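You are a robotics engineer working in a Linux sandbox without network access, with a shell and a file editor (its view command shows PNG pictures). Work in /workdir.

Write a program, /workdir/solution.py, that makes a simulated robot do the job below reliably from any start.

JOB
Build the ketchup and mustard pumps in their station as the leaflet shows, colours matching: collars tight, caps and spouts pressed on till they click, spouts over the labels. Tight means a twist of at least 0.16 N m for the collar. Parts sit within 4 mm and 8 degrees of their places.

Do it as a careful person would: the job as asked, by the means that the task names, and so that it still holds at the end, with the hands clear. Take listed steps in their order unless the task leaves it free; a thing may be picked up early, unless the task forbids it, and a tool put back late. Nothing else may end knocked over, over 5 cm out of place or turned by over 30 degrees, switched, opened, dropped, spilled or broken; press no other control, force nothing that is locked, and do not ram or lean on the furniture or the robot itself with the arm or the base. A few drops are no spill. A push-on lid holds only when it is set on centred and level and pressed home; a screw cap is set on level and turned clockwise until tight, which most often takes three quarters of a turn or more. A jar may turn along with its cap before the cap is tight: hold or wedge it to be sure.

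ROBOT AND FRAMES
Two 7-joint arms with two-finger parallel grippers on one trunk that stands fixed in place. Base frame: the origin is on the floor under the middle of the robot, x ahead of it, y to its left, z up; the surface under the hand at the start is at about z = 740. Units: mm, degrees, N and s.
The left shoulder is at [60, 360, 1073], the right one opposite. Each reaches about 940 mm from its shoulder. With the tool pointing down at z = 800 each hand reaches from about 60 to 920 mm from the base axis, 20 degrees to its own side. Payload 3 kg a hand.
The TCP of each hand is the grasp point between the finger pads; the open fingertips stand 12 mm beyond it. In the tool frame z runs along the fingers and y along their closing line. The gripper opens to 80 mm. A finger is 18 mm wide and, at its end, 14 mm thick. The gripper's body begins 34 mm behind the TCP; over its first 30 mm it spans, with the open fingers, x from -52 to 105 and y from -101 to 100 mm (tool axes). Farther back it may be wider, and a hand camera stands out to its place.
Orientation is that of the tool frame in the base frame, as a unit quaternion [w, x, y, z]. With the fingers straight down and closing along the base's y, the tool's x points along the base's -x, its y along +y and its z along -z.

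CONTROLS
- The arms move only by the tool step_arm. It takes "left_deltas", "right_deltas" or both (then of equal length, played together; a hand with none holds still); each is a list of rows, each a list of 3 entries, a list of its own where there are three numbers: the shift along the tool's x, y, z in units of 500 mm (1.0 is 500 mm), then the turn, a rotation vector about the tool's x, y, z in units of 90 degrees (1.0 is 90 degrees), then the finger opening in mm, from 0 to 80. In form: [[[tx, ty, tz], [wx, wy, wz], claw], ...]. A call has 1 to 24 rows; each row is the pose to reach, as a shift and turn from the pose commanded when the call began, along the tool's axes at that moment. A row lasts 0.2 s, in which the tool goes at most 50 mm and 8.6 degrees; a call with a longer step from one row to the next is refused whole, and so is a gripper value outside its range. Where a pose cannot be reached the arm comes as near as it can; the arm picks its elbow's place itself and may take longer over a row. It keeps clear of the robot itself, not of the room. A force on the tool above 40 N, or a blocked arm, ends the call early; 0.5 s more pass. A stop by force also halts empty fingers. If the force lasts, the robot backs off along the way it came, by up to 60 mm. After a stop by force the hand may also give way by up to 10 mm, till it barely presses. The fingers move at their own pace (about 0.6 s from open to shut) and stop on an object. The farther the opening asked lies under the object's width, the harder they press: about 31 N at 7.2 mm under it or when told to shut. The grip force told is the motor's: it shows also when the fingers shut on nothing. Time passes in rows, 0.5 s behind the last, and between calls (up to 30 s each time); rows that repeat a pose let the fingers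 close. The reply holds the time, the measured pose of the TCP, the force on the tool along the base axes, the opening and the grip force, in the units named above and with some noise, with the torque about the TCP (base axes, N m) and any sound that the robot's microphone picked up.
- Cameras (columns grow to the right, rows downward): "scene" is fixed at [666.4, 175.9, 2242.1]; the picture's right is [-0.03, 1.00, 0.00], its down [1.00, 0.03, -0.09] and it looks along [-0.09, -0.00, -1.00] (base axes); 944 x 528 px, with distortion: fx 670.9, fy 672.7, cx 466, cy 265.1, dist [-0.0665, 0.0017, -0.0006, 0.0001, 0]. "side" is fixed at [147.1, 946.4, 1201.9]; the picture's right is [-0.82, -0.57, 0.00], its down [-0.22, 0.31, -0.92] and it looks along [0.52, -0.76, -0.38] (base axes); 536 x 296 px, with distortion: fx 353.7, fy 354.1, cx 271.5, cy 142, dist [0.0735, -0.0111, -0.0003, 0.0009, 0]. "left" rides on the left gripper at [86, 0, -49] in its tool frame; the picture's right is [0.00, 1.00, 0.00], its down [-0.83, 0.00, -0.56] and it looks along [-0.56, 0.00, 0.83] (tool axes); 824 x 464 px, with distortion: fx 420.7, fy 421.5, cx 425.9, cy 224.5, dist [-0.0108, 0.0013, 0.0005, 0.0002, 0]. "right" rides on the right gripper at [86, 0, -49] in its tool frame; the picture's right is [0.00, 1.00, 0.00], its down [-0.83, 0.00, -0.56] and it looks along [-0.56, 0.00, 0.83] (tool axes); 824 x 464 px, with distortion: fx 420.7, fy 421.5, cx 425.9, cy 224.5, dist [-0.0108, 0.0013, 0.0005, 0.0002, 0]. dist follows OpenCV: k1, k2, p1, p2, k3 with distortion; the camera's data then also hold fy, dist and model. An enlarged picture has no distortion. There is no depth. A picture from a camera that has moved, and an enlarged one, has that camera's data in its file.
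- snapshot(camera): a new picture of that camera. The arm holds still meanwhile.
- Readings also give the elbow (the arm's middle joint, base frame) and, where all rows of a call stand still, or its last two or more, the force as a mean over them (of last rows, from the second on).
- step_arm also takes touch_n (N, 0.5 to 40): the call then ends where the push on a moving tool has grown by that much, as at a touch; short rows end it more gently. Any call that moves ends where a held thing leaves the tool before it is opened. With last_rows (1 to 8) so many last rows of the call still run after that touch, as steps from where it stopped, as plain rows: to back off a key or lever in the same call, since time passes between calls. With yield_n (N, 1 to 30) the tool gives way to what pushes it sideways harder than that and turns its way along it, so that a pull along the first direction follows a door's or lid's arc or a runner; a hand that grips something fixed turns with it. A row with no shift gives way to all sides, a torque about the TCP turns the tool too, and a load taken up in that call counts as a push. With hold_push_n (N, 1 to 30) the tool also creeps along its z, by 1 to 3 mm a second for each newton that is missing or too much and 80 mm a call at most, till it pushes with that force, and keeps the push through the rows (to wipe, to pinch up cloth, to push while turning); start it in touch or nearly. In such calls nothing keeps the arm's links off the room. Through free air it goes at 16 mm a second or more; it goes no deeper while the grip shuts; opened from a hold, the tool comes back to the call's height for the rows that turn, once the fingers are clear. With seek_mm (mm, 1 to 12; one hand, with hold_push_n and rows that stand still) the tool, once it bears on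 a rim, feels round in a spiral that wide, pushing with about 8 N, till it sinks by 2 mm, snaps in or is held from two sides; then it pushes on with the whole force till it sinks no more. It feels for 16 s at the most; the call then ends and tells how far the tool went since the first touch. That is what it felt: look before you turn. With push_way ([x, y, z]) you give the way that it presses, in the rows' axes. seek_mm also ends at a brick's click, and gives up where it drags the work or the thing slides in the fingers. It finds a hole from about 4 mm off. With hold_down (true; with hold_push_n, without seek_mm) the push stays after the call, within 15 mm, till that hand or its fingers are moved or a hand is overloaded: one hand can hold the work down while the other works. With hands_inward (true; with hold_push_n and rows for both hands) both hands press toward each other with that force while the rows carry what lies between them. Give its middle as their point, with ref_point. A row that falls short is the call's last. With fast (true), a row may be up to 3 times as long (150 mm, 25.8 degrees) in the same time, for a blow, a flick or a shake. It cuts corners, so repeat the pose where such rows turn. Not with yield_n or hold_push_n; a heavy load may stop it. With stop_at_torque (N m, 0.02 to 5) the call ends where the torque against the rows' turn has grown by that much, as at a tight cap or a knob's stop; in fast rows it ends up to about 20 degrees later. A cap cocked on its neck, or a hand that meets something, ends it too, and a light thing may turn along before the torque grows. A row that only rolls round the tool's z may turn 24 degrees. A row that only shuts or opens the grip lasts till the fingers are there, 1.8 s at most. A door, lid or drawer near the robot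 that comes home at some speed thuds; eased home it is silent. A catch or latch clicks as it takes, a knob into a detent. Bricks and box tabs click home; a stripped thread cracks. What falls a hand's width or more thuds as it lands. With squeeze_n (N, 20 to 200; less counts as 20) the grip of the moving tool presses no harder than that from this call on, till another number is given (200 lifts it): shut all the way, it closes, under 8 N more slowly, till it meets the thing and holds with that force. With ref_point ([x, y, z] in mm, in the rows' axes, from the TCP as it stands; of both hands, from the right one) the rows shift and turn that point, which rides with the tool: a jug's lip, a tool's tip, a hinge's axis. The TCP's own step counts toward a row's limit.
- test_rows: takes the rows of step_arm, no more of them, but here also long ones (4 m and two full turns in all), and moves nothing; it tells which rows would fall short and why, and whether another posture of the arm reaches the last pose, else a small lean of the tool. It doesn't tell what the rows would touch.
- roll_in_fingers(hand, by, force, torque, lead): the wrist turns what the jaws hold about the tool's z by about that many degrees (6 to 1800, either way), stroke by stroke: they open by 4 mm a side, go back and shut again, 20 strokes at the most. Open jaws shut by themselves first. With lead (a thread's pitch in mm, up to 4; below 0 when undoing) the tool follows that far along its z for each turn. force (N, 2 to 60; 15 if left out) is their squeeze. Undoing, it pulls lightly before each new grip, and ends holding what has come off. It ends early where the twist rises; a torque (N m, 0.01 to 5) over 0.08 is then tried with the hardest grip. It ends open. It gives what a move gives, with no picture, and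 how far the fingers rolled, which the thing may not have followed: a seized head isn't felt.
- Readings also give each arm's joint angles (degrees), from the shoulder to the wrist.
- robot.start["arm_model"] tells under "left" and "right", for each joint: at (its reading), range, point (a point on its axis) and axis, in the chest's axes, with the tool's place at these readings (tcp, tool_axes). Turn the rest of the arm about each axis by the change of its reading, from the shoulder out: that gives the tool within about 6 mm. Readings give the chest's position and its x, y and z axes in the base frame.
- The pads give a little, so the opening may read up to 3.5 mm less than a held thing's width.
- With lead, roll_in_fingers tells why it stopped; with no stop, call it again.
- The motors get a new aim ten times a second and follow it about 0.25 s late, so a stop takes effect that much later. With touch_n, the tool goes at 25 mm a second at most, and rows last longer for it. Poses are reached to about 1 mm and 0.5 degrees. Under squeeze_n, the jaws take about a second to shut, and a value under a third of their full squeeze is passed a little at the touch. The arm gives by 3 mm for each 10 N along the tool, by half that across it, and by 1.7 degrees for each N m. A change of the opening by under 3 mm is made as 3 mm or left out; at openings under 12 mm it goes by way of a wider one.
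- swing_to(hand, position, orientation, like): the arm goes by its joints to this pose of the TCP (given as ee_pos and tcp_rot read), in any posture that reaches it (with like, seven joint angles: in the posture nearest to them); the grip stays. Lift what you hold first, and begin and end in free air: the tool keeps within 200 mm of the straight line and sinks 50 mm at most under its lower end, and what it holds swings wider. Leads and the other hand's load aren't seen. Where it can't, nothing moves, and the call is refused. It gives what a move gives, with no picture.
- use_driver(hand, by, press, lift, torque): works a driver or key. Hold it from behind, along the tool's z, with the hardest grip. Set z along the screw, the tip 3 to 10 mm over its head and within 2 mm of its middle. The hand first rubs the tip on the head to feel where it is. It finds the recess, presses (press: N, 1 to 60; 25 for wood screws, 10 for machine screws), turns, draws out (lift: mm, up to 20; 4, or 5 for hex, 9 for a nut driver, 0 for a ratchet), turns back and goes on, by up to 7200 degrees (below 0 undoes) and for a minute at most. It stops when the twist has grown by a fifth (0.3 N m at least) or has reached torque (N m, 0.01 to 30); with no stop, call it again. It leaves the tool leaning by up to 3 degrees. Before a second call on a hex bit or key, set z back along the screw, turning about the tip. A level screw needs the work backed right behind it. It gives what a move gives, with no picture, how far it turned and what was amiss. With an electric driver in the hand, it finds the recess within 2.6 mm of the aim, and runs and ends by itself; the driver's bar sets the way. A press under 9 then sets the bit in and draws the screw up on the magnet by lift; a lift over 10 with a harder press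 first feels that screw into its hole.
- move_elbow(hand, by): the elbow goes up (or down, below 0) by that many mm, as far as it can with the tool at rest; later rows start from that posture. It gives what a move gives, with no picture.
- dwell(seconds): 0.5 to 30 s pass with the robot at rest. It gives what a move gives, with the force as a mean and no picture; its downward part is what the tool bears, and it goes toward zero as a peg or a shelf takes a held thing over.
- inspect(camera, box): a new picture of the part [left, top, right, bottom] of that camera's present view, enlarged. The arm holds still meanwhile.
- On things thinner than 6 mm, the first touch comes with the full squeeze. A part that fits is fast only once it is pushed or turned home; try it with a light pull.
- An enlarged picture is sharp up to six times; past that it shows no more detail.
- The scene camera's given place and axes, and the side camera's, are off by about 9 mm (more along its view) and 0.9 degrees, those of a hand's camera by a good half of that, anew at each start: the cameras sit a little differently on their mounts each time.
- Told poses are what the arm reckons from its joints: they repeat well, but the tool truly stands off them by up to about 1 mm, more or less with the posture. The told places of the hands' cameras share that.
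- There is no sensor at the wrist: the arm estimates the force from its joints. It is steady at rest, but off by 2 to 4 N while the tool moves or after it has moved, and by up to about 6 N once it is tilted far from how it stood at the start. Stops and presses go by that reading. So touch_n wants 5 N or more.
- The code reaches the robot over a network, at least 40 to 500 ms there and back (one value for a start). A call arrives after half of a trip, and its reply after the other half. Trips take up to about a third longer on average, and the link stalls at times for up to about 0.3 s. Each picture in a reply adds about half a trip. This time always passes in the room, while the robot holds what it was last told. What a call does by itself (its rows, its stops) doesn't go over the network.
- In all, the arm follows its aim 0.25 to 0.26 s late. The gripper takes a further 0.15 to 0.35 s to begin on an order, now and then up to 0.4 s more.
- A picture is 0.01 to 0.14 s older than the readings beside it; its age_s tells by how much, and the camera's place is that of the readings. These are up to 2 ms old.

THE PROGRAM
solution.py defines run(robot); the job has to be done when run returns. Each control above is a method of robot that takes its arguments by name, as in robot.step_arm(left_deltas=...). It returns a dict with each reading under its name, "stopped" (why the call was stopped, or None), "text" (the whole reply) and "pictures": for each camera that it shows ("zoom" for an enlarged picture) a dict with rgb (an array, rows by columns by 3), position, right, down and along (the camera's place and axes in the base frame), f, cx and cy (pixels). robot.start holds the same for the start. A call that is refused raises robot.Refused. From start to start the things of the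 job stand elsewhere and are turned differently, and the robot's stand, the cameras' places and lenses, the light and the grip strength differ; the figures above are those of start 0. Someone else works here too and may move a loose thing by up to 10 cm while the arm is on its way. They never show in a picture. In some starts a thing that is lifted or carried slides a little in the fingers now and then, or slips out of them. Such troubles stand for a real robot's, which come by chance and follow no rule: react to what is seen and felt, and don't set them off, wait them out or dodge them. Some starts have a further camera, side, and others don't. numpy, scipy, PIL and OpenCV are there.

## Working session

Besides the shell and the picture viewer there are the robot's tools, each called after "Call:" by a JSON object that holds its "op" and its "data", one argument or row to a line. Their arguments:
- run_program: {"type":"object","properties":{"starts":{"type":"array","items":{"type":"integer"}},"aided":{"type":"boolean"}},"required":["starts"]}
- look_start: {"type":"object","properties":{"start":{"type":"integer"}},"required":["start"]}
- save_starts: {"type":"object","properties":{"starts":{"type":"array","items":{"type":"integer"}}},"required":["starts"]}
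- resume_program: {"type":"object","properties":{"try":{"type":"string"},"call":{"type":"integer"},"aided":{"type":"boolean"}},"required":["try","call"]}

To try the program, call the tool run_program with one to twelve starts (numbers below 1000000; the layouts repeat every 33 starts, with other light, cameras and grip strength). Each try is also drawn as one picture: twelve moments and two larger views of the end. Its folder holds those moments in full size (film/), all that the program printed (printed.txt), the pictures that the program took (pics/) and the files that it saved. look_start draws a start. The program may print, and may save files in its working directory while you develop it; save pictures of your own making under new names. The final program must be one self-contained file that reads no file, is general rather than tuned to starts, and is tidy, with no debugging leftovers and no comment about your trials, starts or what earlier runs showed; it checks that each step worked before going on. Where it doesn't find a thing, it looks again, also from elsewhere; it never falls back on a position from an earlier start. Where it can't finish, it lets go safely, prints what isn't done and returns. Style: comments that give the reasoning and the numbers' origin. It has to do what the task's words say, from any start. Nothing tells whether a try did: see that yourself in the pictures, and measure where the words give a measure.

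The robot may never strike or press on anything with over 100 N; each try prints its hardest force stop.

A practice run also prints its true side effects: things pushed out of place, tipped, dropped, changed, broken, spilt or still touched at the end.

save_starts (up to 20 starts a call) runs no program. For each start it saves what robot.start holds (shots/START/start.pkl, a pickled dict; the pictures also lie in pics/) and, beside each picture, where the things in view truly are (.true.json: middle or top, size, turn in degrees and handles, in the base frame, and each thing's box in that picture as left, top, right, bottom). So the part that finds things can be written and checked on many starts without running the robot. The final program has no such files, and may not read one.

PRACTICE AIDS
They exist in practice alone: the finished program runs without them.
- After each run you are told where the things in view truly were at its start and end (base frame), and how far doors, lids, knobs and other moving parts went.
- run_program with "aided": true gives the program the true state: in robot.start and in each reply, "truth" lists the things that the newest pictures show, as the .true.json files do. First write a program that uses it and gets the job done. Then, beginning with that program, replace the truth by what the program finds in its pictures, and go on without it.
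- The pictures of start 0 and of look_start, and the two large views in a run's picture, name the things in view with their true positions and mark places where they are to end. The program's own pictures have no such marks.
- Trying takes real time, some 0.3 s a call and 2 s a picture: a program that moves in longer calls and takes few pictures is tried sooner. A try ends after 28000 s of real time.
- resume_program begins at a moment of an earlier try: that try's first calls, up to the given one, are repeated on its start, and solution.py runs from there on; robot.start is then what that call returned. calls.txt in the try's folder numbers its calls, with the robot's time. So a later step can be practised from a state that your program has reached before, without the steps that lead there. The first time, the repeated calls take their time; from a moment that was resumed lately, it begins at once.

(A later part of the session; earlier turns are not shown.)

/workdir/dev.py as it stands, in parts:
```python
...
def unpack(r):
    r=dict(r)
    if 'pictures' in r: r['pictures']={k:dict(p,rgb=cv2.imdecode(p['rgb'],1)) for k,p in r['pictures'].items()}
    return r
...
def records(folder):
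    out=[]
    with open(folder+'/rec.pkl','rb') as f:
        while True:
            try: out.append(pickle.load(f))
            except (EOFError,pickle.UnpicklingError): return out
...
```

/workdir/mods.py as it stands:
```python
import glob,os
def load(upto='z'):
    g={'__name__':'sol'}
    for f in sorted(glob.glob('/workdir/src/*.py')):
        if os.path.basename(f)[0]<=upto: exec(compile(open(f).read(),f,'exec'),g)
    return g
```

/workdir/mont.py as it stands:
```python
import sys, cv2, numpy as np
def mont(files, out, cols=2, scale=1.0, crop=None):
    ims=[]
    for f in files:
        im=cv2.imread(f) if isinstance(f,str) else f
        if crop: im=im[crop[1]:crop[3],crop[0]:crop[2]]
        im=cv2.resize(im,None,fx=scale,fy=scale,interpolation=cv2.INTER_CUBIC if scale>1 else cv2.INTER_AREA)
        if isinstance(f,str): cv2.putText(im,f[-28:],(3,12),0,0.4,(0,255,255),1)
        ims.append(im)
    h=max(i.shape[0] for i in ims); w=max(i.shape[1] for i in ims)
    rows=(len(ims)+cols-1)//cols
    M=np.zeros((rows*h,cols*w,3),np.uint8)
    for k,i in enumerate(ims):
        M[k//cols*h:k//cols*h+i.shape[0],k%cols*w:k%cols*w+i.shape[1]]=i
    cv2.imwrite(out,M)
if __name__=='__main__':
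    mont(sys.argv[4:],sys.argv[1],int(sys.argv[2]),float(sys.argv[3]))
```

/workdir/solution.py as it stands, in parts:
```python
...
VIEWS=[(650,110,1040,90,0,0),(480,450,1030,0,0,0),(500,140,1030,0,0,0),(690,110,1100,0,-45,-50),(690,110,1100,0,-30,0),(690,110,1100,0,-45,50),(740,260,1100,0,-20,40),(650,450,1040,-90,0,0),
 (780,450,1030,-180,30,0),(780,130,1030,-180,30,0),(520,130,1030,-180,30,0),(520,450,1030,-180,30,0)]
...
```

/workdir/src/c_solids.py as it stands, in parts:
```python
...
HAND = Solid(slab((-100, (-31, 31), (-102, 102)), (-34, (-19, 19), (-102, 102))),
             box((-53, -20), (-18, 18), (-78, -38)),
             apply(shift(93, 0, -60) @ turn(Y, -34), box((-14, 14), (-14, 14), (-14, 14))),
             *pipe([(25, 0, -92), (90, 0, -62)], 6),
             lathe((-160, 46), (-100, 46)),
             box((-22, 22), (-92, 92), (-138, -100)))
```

Call:
{"op": "run_program", "data": {
  "starts": [0,1,2,3,4,5,6,7,8,9,10],
  "aided": true
}}

```text
start 0: the program ran to its end; ended at 80 s after 53 calls; force stops 0; side effects: none; picture: runs/024_start0/film.png
truly, at the start (base frame, mm): sauce station middle [737.0, 134.0, 787.0], turned 97.0 degrees; pump body middle [720.0, 495.0, 807.0], turned -90.0 degrees; valve ball middle [622.0, 297.0, 747.0], turned 29.0 degrees; valve ball middle [593.0, 219.0, 747.0], turned -143.0 degrees; spring middle [820.0, 312.0, 775.0], turned 97.0 degrees; plunger middle [558.0, 292.0, 777.0], turned -62.0 degrees; pump body middle [720.0, -195.0, 807.0], turned -90.0 degrees; valve ball middle [491.0, -133.0, 747.0], turned -25.0 degrees; valve ball middle [684.0, -33.0, 755.0], turned 113.0 degrees; spring middle [705.0, -292.0, 775.0], turned -152.0 degrees; plunger middle [493.0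, 214.0, 777.0], turned 24.0 degrees; collar middle [458.0, 468.0, 749.0], turned -54.0 degrees; plunger cap middle [490.0, 544.0, 755.0], turned -1.0 degrees; spout middle [559.0, 495.0, 760.0], turned -74.0 degrees; collar middle [463.0, -73.0, 749.0], turned 79.0 degrees; plunger cap middle [823.0, -101.0, 751.0], turned 60.0 degrees
truly, at the end (base frame, mm): sauce station middle [737.0, 134.0, 787.0], turned 97.0 degrees; pump body middle [720.0, 495.0, 807.0], turned -90.0 degrees; valve ball middle [622.0, 297.0, 747.0], turned 29.0 degrees; valve ball middle [593.0, 219.0, 747.0], turned -143.0 degrees; spring middle [820.0, 312.0, 775.0], turned 97.0 degrees; plunger middle [558.0, 292.0, 777.0], turned -62.0 degrees; pump body middle [720.0, -195.0, 807.0], turned -90.0 degrees; valve ball middle [491.0, -133.0, 747.0], turned -25.0 degrees; valve ball middle [684.0, -33.0, 755.0], turned 113.0 degrees; spring middle [705.0, -292.0, 775.0], turned -152.0 degrees; plunger middle [493.0, 214.0, 777.0], turned 24.0 degrees; collar middle [458.0, 468.0, 749.0], turned -54.0 degrees; plunger cap middle [490.0, 544.0, 755.0], turned -1.0 degrees; spout middle [559.0, 495.0, 760.0], turned -74.0 degrees; collar middle [463.0, -73.0, 749.0], turned 79.0 degrees; plunger cap middle [823.0, -101.0, 751.0], turned 60.0 degrees

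start 1: the program ran to its end; ended at 94 s after 53 calls; force stops 0; side effects: none; picture: runs/024_start1/film.png
truly, at the start (base frame, mm): sauce station middle [697.0, 55.0, 787.0], turned 96.0 degrees; pump body middle [862.0, 394.0, 783.0], turned 105.0 degrees; valve ball middle [543.0, 172.0, 747.0], turned -119.0 degrees; valve ball middle [479.0, 170.0, 747.0], turned -68.0 degrees; spring middle [671.0, 222.0, 759.0], turned 175.0 degrees; plunger middle [575.0, 352.0, 785.0], turned -101.0 degrees; pump body middle [738.0, -294.0, 807.0], turned -90.0 degrees; valve ball middle [497.0, -255.0, 747.0], turned -161.0 degrees; valve ball middle [701.0, -386.0, 747.0], turned 96.0 degrees; spring middle [482.0, -72.0, 775.0], turned 80.0 degrees; plunger middle [734.0, -206.0, 785.0], turned 95.0 degrees; collar middle [574.0, 44.0, 749.0], turned 106.0 degrees; plunger cap middle [527.0, 230.0, 756.0], turned 160.0 degrees; spout middle [513.0, 451.0, 760.0], turned -77.0 degrees; collar middle [678.0, -195.0, 757.0], turned -65.0 degrees; plunger cap middle [479.0, -119.0, 751.0], turned -2.0 degrees
truly, at the end (base frame, mm): sauce station middle [697.0, 55.0, 787.0], turned 96.0 degrees; pump body middle [862.0, 394.0, 783.0], turned 105.0 degrees; valve ball middle [543.0, 172.0, 747.0], turned -119.0 degrees; valve ball middle [479.0, 170.0, 747.0], turned -68.0 degrees; spring middle [671.0, 222.0, 759.0], turned 175.0 degrees; plunger middle [575.0, 352.0, 785.0], turned -101.0 degrees; pump body middle [738.0, -294.0, 807.0], turned -90.0 degrees; valve ball middle [497.0, -255.0, 747.0], turned -161.0 degrees; valve ball middle [701.0, -386.0, 747.0], turned 96.0 degrees; spring middle [482.0, -72.0, 775.0], turned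 80.0 degrees; plunger middle [734.0, -206.0, 785.0], turned 95.0 degrees; collar middle [574.0, 44.0, 749.0], turned 106.0 degrees; plunger cap middle [527.0, 230.0, 756.0], turned 160.0 degrees; spout middle [513.0, 451.0, 760.0], turned -77.0 degrees; collar middle [678.0, -195.0, 757.0], turned -65.0 degrees; plunger cap middle [479.0, -119.0, 751.0], turned -2.0 degrees

start 2: the program ran to its end; ended at 84 s after 53 calls; force stops 0; side effects: none; picture: runs/024_start2/film.png
truly, at the start (base frame, mm): sauce station middle [742.0, 133.0, 787.0], turned 151.0 degrees; pump body middle [630.0, 553.0, 780.0], turned 10.0 degrees; valve ball middle [860.0, 549.0, 747.0], turned 88.0 degrees; valve ball middle [537.0, 97.0, 747.0], turned -66.0 degrees; spring middle [589.0, 378.0, 783.0], turned -19.0 degrees; plunger middle [797.0, 281.0, 785.0], turned -16.0 degrees; pump body middle [856.0, -277.0, 797.0], turned -90.0 degrees; valve ball middle [674.0, -39.0, 747.0], turned -77.0 degrees; valve ball middle [813.0, -5.0, 747.0], turned -174.0 degrees; spring middle [514.0, -237.0, 751.0], turned -88.0 degrees; plunger middle [774.0, -57.0, 777.0], turned 30.0 degrees; collar middle [629.0, 441.0, 757.0], turned 70.0 degrees; plunger cap middle [559.0, 211.0, 751.0], turned 13.0 degrees; spout middle [529.0, 489.0, 751.0], turned 110.0 degrees; collar middle [627.0, -125.0, 757.0], turned 107.0 degrees; plunger cap middle [676.0, -358.0, 757.0], turned -171.0 degrees
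truly, at the end (base frame, mm): sauce station middle [742.0, 133.0, 787.0], turned 151.0 degrees; pump body middle [630.0, 553.0, 780.0], turned 10.0 degrees; valve ball middle [860.0, 549.0, 747.0], turned 88.0 degrees; valve ball middle [537.0, 97.0, 747.0], turned -66.0 degrees; spring middle [589.0, 378.0, 783.0], turned -19.0 degrees; plunger middle [797.0, 281.0, 785.0], turned -16.0 degrees; pump body middle [856.0, -277.0, 797.0], turned -90.0 degrees; valve ball middle [674.0, -39.0, 747.0], turned -77.0 degrees; valve ball middle [813.0, -5.0, 747.0], turned -174.0 degrees; spring middle [514.0, -237.0, 751.0], turned -88.0 degrees; plunger middle [774.0, -57.0, 777.0], turned 30.0 degrees; collar middle [629.0, 441.0, 757.0], turned 70.0 degrees; plunger cap middle [559.0, 211.0, 751.0], turned 13.0 degrees; spout middle [529.0, 489.0, 751.0], turned 110.0 degrees; collar middle [627.0, -125.0, 757.0], turned 107.0 degrees; plunger cap middle [676.0, -358.0, 757.0], turned -171.0 degrees

start 3: the program ran to its end; ended at 103 s after 53 calls; force stops 0; side effects: none; picture: runs/024_start3/film.png
truly, at the start (base frame, mm): sauce station middle [656.0, 104.0, 787.0], turned -89.0 degrees; pump body middle [798.0, 464.0, 807.0], turned -95.0 degrees; valve ball middle [855.0, 209.0, 747.0], turned -27.0 degrees; valve ball middle [527.0, 202.0, 747.0], turned -9.0 degrees; spring middle [874.0, 17.0, 775.0], turned 112.0 degrees; plunger middle [770.0, 162.0, 777.0], turned -110.0 degrees; pump body middle [784.0, -288.0, 807.0], turned -91.0 degrees; valve ball middle [752.0, -84.0, 747.0], turned -106.0 degrees; valve ball middle [563.0, -56.0, 747.0], turned -9.0 degrees; spring middle [757.0, 243.0, 775.0], turned -45.0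 degrees; plunger middle [807.0, 33.0, 777.0], turned -97.0 degrees; collar middle [525.0, 251.0, 749.0], turned -174.0 degrees; plunger cap middle [594.0, 389.0, 759.0], turned -149.0 degrees; spout middle [707.0, 529.0, 754.0], turned -137.0 degrees; collar middle [807.0, -47.0, 749.0], turned 141.0 degrees; plunger cap middle [634.0, -106.0, 756.0], turned -16.0 degrees
truly, at the end (base frame, mm): sauce station middle [656.0, 104.0, 787.0], turned -89.0 degrees; pump body middle [798.0, 464.0, 807.0], turned -95.0 degrees; valve ball middle [855.0, 209.0, 747.0], turned -27.0 degrees; valve ball middle [527.0, 202.0, 747.0], turned -9.0 degrees; spring middle [874.0, 17.0, 775.0], turned 112.0 degrees; plunger middle [770.0, 162.0, 777.0], turned -110.0 degrees; pump body middle [784.0, -288.0, 807.0], turned -91.0 degrees; valve ball middle [752.0, -84.0, 747.0], turned -106.0 degrees; valve ball middle [563.0, -56.0, 747.0], turned -9.0 degrees; spring middle [757.0, 243.0, 775.0], turned -45.0 degrees; plunger middle [807.0, 33.0, 777.0], turned -97.0 degrees; collar middle [525.0, 251.0, 749.0], turned -174.0 degrees; plunger cap middle [594.0, 389.0, 759.0], turned -149.0 degrees; spout middle [707.0, 529.0, 754.0], turned -137.0 degrees; collar middle [807.0, -47.0, 749.0], turned 141.0 degrees; plunger cap middle [634.0, -106.0, 756.0], turned -16.0 degrees

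start 4: the program ran to its end; ended at 89 s after 53 calls; force stops 0; side effects: none; picture: runs/024_start4/film.png
truly, at the start (base frame, mm): sauce station middle [626.0, -5.0, 787.0], turned -88.0 degrees; pump body middle [773.0, 119.0, 783.0], turned -13.0 degrees; valve ball middle [885.0, 278.0, 747.0], turned 73.0 degrees; valve ball middle [482.0, 27.0, 747.0], turned -63.0 degrees; spring middle [791.0, 440.0, 775.0], turned 47.0 degrees; plunger middle [762.0, -42.0, 777.0], turned 87.0 degrees; pump body middle [720.0, -345.0, 807.0], turned -90.0 degrees; valve ball middle [789.0, -86.0, 747.0], turned 4.0 degrees; valve ball middle [747.0, -98.0, 747.0], turned -109.0 degrees; spring middle [830.0, -217.0, 775.0], turned -8.0 degrees; plunger middle [486.0, -172.0, 777.0], turned 47.0 degrees; collar middle [657.0, 193.0, 757.0], turned 165.0 degrees; plunger cap middle [732.0, 51.0, 751.0], turned 9.0 degrees; spout middle [560.0, 444.0, 755.0], turned 7.0 degrees; collar middle [497.0, -110.0, 749.0], turned -69.0 degrees; plunger cap middle [471.0, -283.0, 751.0], turned 120.0 degrees
truly, at the end (base frame, mm): sauce station middle [626.0, -5.0, 787.0], turned -88.0 degrees; pump body middle [773.0, 119.0, 783.0], turned -13.0 degrees; valve ball middle [885.0, 278.0, 747.0], turned 73.0 degrees; valve ball middle [482.0, 27.0, 747.0], turned -63.0 degrees; spring middle [791.0, 440.0, 775.0], turned 47.0 degrees; plunger middle [762.0, -42.0, 777.0], turned 87.0 degrees; pump body middle [720.0, -345.0, 807.0], turned -90.0 degrees; valve ball middle [789.0, -86.0, 747.0], turned 4.0 degrees; valve ball middle [747.0, -98.0, 747.0], turned -109.0 degrees; spring middle [830.0, -217.0, 775.0], turned -8.0 degrees; plunger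 middle [486.0, -172.0, 777.0], turned 47.0 degrees; collar middle [657.0, 193.0, 757.0], turned 165.0 degrees; plunger cap middle [732.0, 51.0, 751.0], turned 9.0 degrees; spout middle [560.0, 444.0, 755.0], turned 7.0 degrees; collar middle [497.0, -110.0, 749.0], turned -69.0 degrees; plunger cap middle [471.0, -283.0, 751.0], turned 120.0 degrees

start 5: the program ran to its end; ended at 77 s after 53 calls; force stops 0; side effects: none; picture: runs/024_start5/film.png
truly, at the start (base frame, mm): sauce station middle [626.0, -9.0, 787.0], turned 176.0 degrees; pump body middle [748.0, 344.0, 807.0], turned -84.0 degrees; valve ball middle [505.0, 94.0, 747.0], turned -9.0 degrees; valve ball middle [537.0, 99.0, 747.0], turned 89.0 degrees; spring middle [747.0, 251.0, 783.0], turned -112.0 degrees; plunger middle [809.0, 117.0, 749.0], turned -2.0 degrees; pump body middle [550.0, -318.0, 785.0], turned 22.0 degrees; valve ball middle [571.0, -183.0, 747.0], turned 49.0 degrees; valve ball middle [643.0, -508.0, 747.0], turned 167.0 degrees; spring middle [759.0, -275.0, 783.0], turned 111.0 degrees; plunger middle [732.0, -424.0, 785.0], turned 145.0 degrees; collar middle [573.0, 243.0, 757.0], turned 146.0 degrees; plunger cap middle [612.0, 411.0, 756.0], turned 113.0 degrees; spout middle [558.0, 330.0, 760.0], turned -118.0 degrees; collar middle [827.0, -419.0, 749.0], turned 75.0 degrees; plunger cap middle [491.0, -387.0, 759.0], turned -59.0 degrees
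truly, at the end (base frame, mm): sauce station middle [626.0, -9.0, 787.0], turned 176.0 degrees; pump body middle [748.0, 344.0, 807.0], turned -84.0 degrees; valve ball middle [505.0, 94.0, 747.0], turned -9.0 degrees; valve ball middle [537.0, 99.0, 747.0], turned 89.0 degrees; spring middle [747.0, 251.0, 783.0], turned -112.0 degrees; plunger middle [809.0, 117.0, 749.0], turned -2.0 degrees; pump body middle [550.0, -318.0, 785.0], turned 22.0 degrees; valve ball middle [571.0, -183.0, 747.0], turned 49.0 degrees; valve ball middle [643.0, -508.0, 747.0], turned 167.0 degrees; spring middle [759.0, -275.0, 783.0], turned 111.0 degrees; plunger middle [732.0, -424.0, 785.0], turned 145.0 degrees; collar middle [573.0, 243.0, 757.0], turned 146.0 degrees; plunger cap middle [612.0, 411.0, 756.0], turned 113.0 degrees; spout middle [558.0, 330.0, 760.0], turned -118.0 degrees; collar middle [827.0, -419.0, 749.0], turned 75.0 degrees; plunger cap middle [491.0, -387.0, 759.0], turned -59.0 degrees

start 6: the program ran to its end; ended at 76 s after 53 calls; force stops 0; side effects: none; picture: runs/024_start6/film.png
truly, at the start (base frame, mm): sauce station middle [668.0, 136.0, 787.0], turned -91.0 degrees; pump body middle [682.0, 499.0, 807.0], turned -91.0 degrees; valve ball middle [706.0, 641.0, 747.0], turned -81.0 degrees; valve ball middle [649.0, 578.0, 747.0], turned -92.0 degrees; spring middle [537.0, 159.0, 775.0], turned 80.0 degrees; plunger middle [574.0, 465.0, 785.0], turned -147.0 degrees; pump body middle [720.0, -195.0, 807.0], turned -90.0 degrees; valve ball middle [467.0, -222.0, 747.0], turned -169.0 degrees; valve ball middle [544.0, 2.0, 747.0], turned 146.0 degrees; spring middle [809.0, 69.0, 775.0], turned -53.0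 degrees; plunger middle [527.0, -167.0, 785.0], turned -145.0 degrees; collar middle [816.0, 305.0, 749.0], turned 4.0 degrees; plunger cap middle [564.0, 340.0, 759.0], turned 152.0 degrees; spout middle [526.0, 551.0, 760.0], turned 150.0 degrees; collar middle [505.0, -289.0, 749.0], turned -26.0 degrees; plunger cap middle [810.0, 9.0, 751.0], turned -54.0 degrees
truly, at the end (base frame, mm): sauce station middle [668.0, 136.0, 787.0], turned -91.0 degrees; pump body middle [682.0, 499.0, 807.0], turned -91.0 degrees; valve ball middle [706.0, 641.0, 747.0], turned -81.0 degrees; valve ball middle [649.0, 578.0, 747.0], turned -92.0 degrees; spring middle [537.0, 159.0, 775.0], turned 80.0 degrees; plunger middle [574.0, 465.0, 785.0], turned -147.0 degrees; pump body middle [720.0, -195.0, 807.0], turned -90.0 degrees; valve ball middle [467.0, -222.0, 747.0], turned -169.0 degrees; valve ball middle [544.0, 2.0, 747.0], turned 146.0 degrees; spring middle [809.0, 69.0, 775.0], turned -53.0 degrees; plunger middle [527.0, -167.0, 785.0], turned -145.0 degrees; collar middle [816.0, 305.0, 749.0], turned 4.0 degrees; plunger cap middle [564.0, 340.0, 759.0], turned 152.0 degrees; spout middle [526.0, 551.0, 760.0], turned 150.0 degrees; collar middle [505.0, -289.0, 749.0], turned -26.0 degrees; plunger cap middle [810.0, 9.0, 751.0], turned -54.0 degrees

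start 7: the program ran to its end; ended at 79 s after 53 calls; force stops 0; side effects: none; picture: runs/024_start7/film.png
truly, at the start (base frame, mm): sauce station middle [701.0, 20.0, 787.0], turned -93.0 degrees; pump body middle [720.0, 345.0, 807.0], turned -90.0 degrees; valve ball middle [475.0, -34.0, 747.0], turned -175.0 degrees; valve ball middle [483.0, 260.0, 747.0], turned 101.0 degrees; spring middle [805.0, 14.0, 775.0], turned 90.0 degrees; plunger middle [876.0, 312.0, 777.0], turned 24.0 degrees; pump body middle [880.0, -407.0, 777.0], turned -79.0 degrees; valve ball middle [479.0, -220.0, 747.0], turned -61.0 degrees; valve ball middle [448.0, -70.0, 747.0], turned -34.0 degrees; spring middle [810.0, -120.0, 775.0], turned 44.0 degrees; plunger middle [502.0, -89.0, 777.0], turned -67.0 degrees; collar middle [545.0, 292.0, 757.0], turned 47.0 degrees; plunger cap middle [563.0, -18.0, 751.0], turned -179.0 degrees; spout middle [514.0, 134.0, 752.0], turned -4.0 degrees; collar middle [616.0, -186.0, 757.0], turned 119.0 degrees; plunger cap middle [591.0, -99.0, 751.0], turned -29.0 degrees
truly, at the end (base frame, mm): sauce station middle [701.0, 20.0, 787.0], turned -93.0 degrees; pump body middle [720.0, 345.0, 807.0], turned -90.0 degrees; valve ball middle [475.0, -34.0, 747.0], turned -175.0 degrees; valve ball middle [483.0, 260.0, 747.0], turned 101.0 degrees; spring middle [805.0, 14.0, 775.0], turned 90.0 degrees; plunger middle [876.0, 312.0, 777.0], turned 24.0 degrees; pump body middle [880.0, -407.0, 777.0], turned -79.0 degrees; valve ball middle [479.0, -220.0, 747.0], turned -61.0 degrees; valve ball middle [448.0, -70.0, 747.0], turned -34.0 degrees; spring middle [810.0, -120.0, 775.0], turned 44.0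 degrees; plunger middle [502.0, -89.0, 777.0], turned -67.0 degrees; collar middle [545.0, 292.0, 757.0], turned 47.0 degrees; plunger cap middle [563.0, -18.0, 751.0], turned -179.0 degrees; spout middle [514.0, 134.0, 752.0], turned -4.0 degrees; collar middle [616.0, -186.0, 757.0], turned 119.0 degrees; plunger cap middle [591.0, -99.0, 751.0], turned -29.0 degrees

start 8: the program ran to its end; ended at 77 s after 53 calls; force stops 0; side effects: none; picture: runs/024_start8/film.png
truly, at the start (base frame, mm): sauce station middle [645.0, 178.0, 787.0], turned 153.0 degrees; pump body middle [607.0, 333.0, 789.0], turned -11.0 degrees; valve ball middle [784.0, 408.0, 755.0], turned -171.0 degrees; valve ball middle [752.0, 410.0, 755.0], turned -179.0 degrees; spring middle [519.0, 498.0, 751.0], turned -90.0 degrees; plunger middle [756.0, 472.0, 785.0], turned -108.0 degrees; pump body middle [770.0, -195.0, 807.0], turned -90.0 degrees; valve ball middle [707.0, -27.0, 755.0], turned -79.0 degrees; valve ball middle [609.0, -40.0, 755.0], turned 16.0 degrees; spring middle [572.0, -335.0, 775.0], turned 168.0 degrees; plunger middle [669.0, -313.0, 777.0], turned -154.0 degrees; collar middle [595.0, 614.0, 749.0], turned -47.0 degrees; plunger cap middle [854.0, 232.0, 751.0], turned 172.0 degrees; spout middle [685.0, 605.0, 752.0], turned 8.0 degrees; collar middle [862.0, 99.0, 749.0], turned 125.0 degrees; plunger cap middle [827.0, -48.0, 759.0], turned -144.0 degrees
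truly, at the end (base frame, mm): sauce station middle [645.0, 178.0, 787.0], turned 153.0 degrees; pump body middle [607.0, 333.0, 789.0], turned -11.0 degrees; valve ball middle [784.0, 408.0, 755.0], turned -171.0 degrees; valve ball middle [752.0, 410.0, 755.0], turned -179.0 degrees; spring middle [519.0, 498.0, 751.0], turned -90.0 degrees; plunger middle [756.0, 472.0, 785.0], turned -108.0 degrees; pump body middle [770.0, -195.0, 807.0], turned -90.0 degrees; valve ball middle [707.0, -27.0, 755.0], turned -79.0 degrees; valve ball middle [609.0, -40.0, 755.0], turned 16.0 degrees; spring middle [572.0, -335.0, 775.0], turned 168.0 degrees; plunger middle [669.0, -313.0, 777.0], turned -154.0 degrees; collar middle [595.0, 614.0, 749.0], turned -47.0 degrees; plunger cap middle [854.0, 232.0, 751.0], turned 172.0 degrees; spout middle [685.0, 605.0, 752.0], turned 8.0 degrees; collar middle [862.0, 99.0, 749.0], turned 125.0 degrees; plunger cap middle [827.0, -48.0, 759.0], turned -144.0 degrees

start 9: the program ran to its end; ended at 77 s after 53 calls; force stops 0; side effects: none; picture: runs/024_start9/film.png
truly, at the start (base frame, mm): sauce station middle [664.0, 112.0, 787.0], turned -93.0 degrees; pump body middle [720.0, 445.0, 807.0], turned -90.0 degrees; valve ball middle [559.0, 92.0, 747.0], turned 93.0 degrees; valve ball middle [484.0, 330.0, 747.0], turned 11.0 degrees; spring middle [774.0, 340.0, 783.0], turned -170.0 degrees; plunger middle [547.0, 586.0, 777.0], turned -40.0 degrees; pump body middle [901.0, -317.0, 777.0], turned 1.0 degrees; valve ball middle [552.0, 34.0, 747.0], turned -117.0 degrees; valve ball middle [560.0, -52.0, 747.0], turned 116.0 degrees; spring middle [548.0, 152.0, 775.0], turned -85.0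 degrees; plunger middle [506.0, -37.0, 777.0], turned 59.0 degrees; collar middle [554.0, 401.0, 757.0], turned 26.0 degrees; plunger cap middle [499.0, 196.0, 751.0], turned -8.0 degrees; spout middle [784.0, 227.0, 752.0], turned -26.0 degrees; collar middle [677.0, -181.0, 757.0], turned 55.0 degrees; plunger cap middle [495.0, 89.0, 751.0], turned 161.0 degrees
truly, at the end (base frame, mm): sauce station middle [664.0, 112.0, 787.0], turned -93.0 degrees; pump body middle [720.0, 445.0, 807.0], turned -90.0 degrees; valve ball middle [559.0, 92.0, 747.0], turned 93.0 degrees; valve ball middle [484.0, 330.0, 747.0], turned 11.0 degrees; spring middle [774.0, 340.0, 783.0], turned -170.0 degrees; plunger middle [547.0, 586.0, 777.0], turned -40.0 degrees; pump body middle [901.0, -317.0, 777.0], turned 1.0 degrees; valve ball middle [552.0, 34.0, 747.0], turned -117.0 degrees; valve ball middle [560.0, -52.0, 747.0], turned 116.0 degrees; spring middle [548.0, 152.0, 775.0], turned -85.0 degrees; plunger middle [506.0, -37.0, 777.0], turned 59.0 degrees; collar middle [554.0, 401.0, 757.0], turned 26.0 degrees; plunger cap middle [499.0, 196.0, 751.0], turned -8.0 degrees; spout middle [784.0, 227.0, 752.0], turned -26.0 degrees; collar middle [677.0, -181.0, 757.0], turned 55.0 degrees; plunger cap middle [495.0, 89.0, 751.0], turned 161.0 degrees

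start 10: the program ran to its end; ended at 77 s after 53 calls; force stops 0; side effects: none; picture: runs/024_start10/film.png
truly, at the start (base frame, mm): sauce station middle [644.0, 65.0, 787.0], turned -179.0 degrees; pump body middle [767.0, 476.0, 807.0], turned -85.0 degrees; valve ball middle [512.0, 271.0, 747.0], turned -39.0 degrees; valve ball middle [808.0, 252.0, 747.0], turned 83.0 degrees; spring middle [880.0, 399.0, 751.0], turned -86.0 degrees; plunger middle [677.0, 537.0, 785.0], turned -35.0 degrees; pump body middle [741.0, -297.0, 807.0], turned -98.0 degrees; valve ball middle [558.0, -309.0, 755.0], turned 167.0 degrees; valve ball middle [647.0, 165.0, 747.0], turned -107.0 degrees; spring middle [858.0, -226.0, 751.0], turned 81.0 degrees; plunger middle [733.0, -56.0, 777.0], turned 118.0 degrees; collar middle [655.0, 341.0, 757.0], turned 31.0 degrees; plunger cap middle [580.0, 216.0, 751.0], turned 49.0 degrees; spout middle [582.0, 492.0, 760.0], turned -2.0 degrees; collar middle [464.0, -6.0, 749.0], turned 32.0 degrees; plunger cap middle [611.0, -96.0, 756.0], turned 96.0 degrees
truly, at the end (base frame, mm): sauce station middle [644.0, 65.0, 787.0], turned -179.0 degrees; pump body middle [767.0, 476.0, 807.0], turned -85.0 degrees; valve ball middle [512.0, 271.0, 747.0], turned -39.0 degrees; valve ball middle [808.0, 252.0, 747.0], turned 83.0 degrees; spring middle [880.0, 399.0, 751.0], turned -86.0 degrees; plunger middle [677.0, 537.0, 785.0], turned -35.0 degrees; pump body middle [741.0, -297.0, 807.0], turned -98.0 degrees; valve ball middle [558.0, -309.0, 755.0], turned 167.0 degrees; valve ball middle [647.0, 165.0, 747.0], turned -107.0 degrees; spring middle [858.0, -226.0, 751.0], turned 81.0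 degrees; plunger middle [733.0, -56.0, 777.0], turned 118.0 degrees; collar middle [655.0, 341.0, 757.0], turned 31.0 degrees; plunger cap middle [580.0, 216.0, 751.0], turned 49.0 degrees; spout middle [582.0, 492.0, 760.0], turned -2.0 degrees; collar middle [464.0, -6.0, 749.0], turned 32.0 degrees; plunger cap middle [611.0, -96.0, 756.0], turned 96.0 degrees
```

```bash
cd /workdir; ls runs | tail -11; for d in $(ls -d runs/* | tail -11); do cat $d/log.txt | cut -c1-200; done
```

```text
024_start0
024_start1
024_start10
024_start2
024_start3
024_start4
024_start5
024_start6
024_start7
024_start8
024_start9
[53 80s] real 111 s, cpu 1 s, rss 106 MB
[53 94s] real 124 s, cpu 1 s, rss 106 MB
[53 77s] real 102 s, cpu 2 s, rss 105 MB
[53 84s] real 110 s, cpu 1 s, rss 105 MB
[53 102s] real 120 s, cpu 2 s, rss 105 MB
[53 89s] real 110 s, cpu 2 s, rss 105 MB
[53 77s] real 110 s, cpu 2 s, rss 106 MB
[53 76s] real 101 s, cpu 2 s, rss 104 MB
[53 79s] real 104 s, cpu 2 s, rss 105 MB
[53 77s] real 117 s, cpu 1 s, rss 106 MB
[53 77s] real 104 s, cpu 1 s, rss 105 MB
```

```bash
cd /workdir
python - <<'E'
import dev,cv2
from mont import mont
R=dev.records('runs/024_start4'); ims=[]
for n,k,r in R:
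    if n=='snapshot' and k['camera']!='scene': ims.append(list(dev.unpack(r)['pictures'].values())[0]['rgb'][::-1,::-1,::-1].copy())
mont(ims,'tmp/m1.png',6,0.38); print(R[4][2].keys()); print(R[5][2].keys(), {k:v for k,v in R[5][2]['pictures']['left'].items() if k!='rgb'})
E
```

```text
dict_keys(['stopped', 'text', 'time', 'left_ee_pos', 'left_tcp_rot', 'left_force', 'left_ft_torque', 'left_finger_gap', 'left_finger_force', 'left_joint angles', 'left_elbow', 'right_ee_pos', 'right_tcp_rot', 'right_force', 'right_ft_torque', 'right_finger_gap', 'right_finger_force', 'right_joint angles', 'right_elbow', 'chest position', 'chest axes', 'truth', 'pictures'])
dict_keys(['stopped', 'text', 'taken', 'truth', 'pictures']) {'position': array([ 650.1,   48.4, 1087.9]), 'right': array([-1.0e+00,  8.0e-04, -2.7e-03]), 'down': array([-8.000e-04,  8.264e-01,  5.631e-01]), 'along': array([ 0.0027,  0.5631, -0.8264]), 'f': 420.7, 'cx': 425.9, 'cy': 224.5, 'fy': 421.5, 'dist': array([-0.0108,  0.0013,  0.0005,  0.0002,  0.    ]), 'model': 'radial', 'age_s': 0.016}
```

View /workdir/tmp/m1.png

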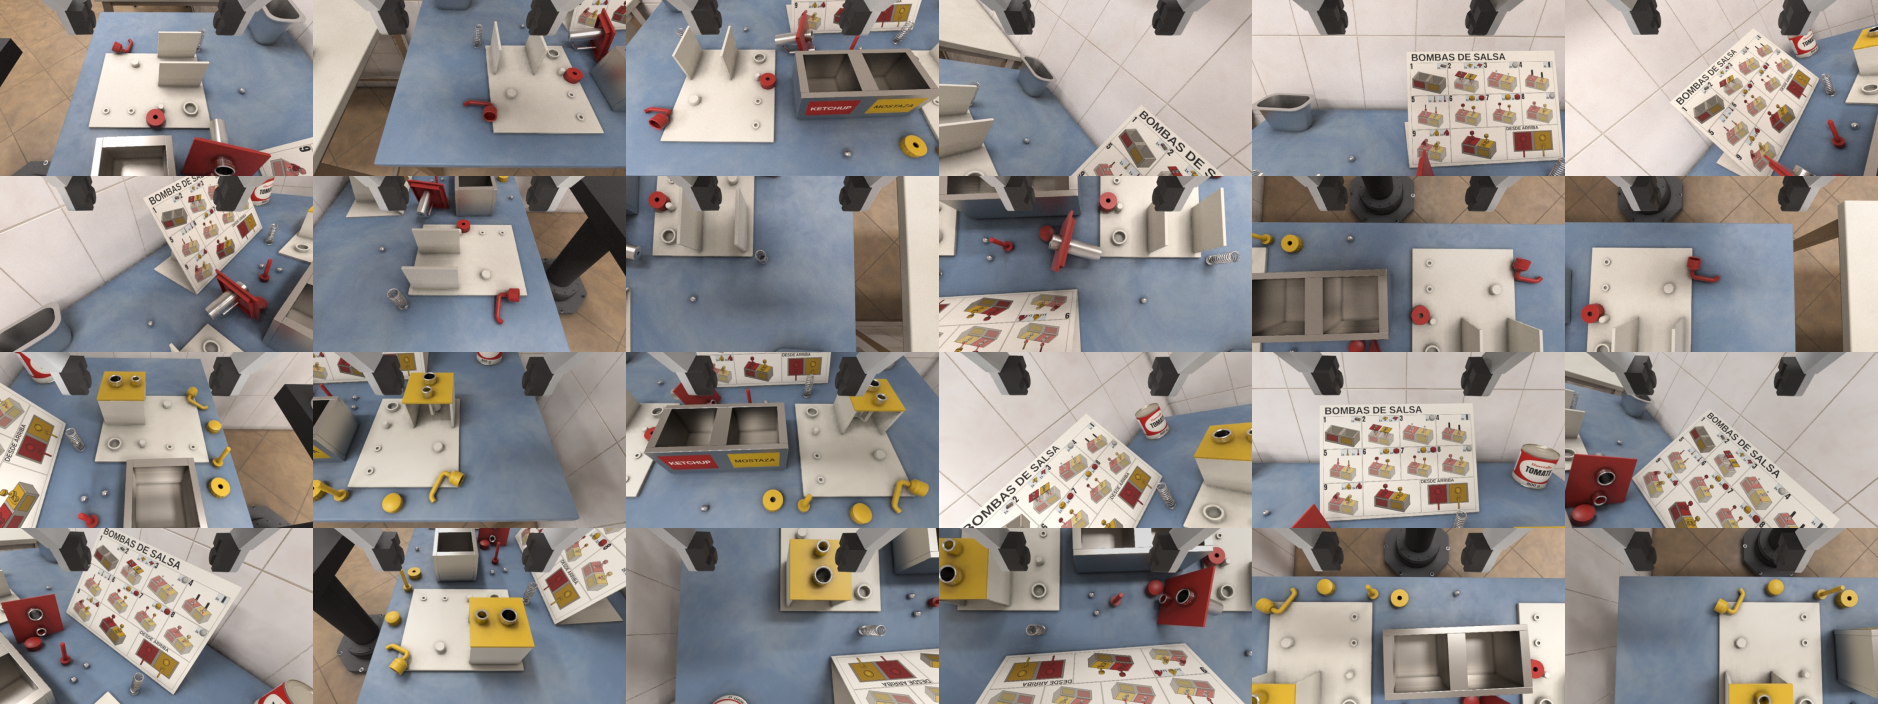

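```bash
cd /workdir; ls; ls src
```

```text
__pycache__
calib_t.py
chk_hand.py
dev.py
exp.py
exp2.py
kin.py
meas.py
mods.py
mont.py
pics
rect.py
runs
sf2.py
shapefit.py
shots
show.py
solution.py
src
start0
tl.py
tmp
a_geometry.py
b_kinematics.py
c_solids.py
```

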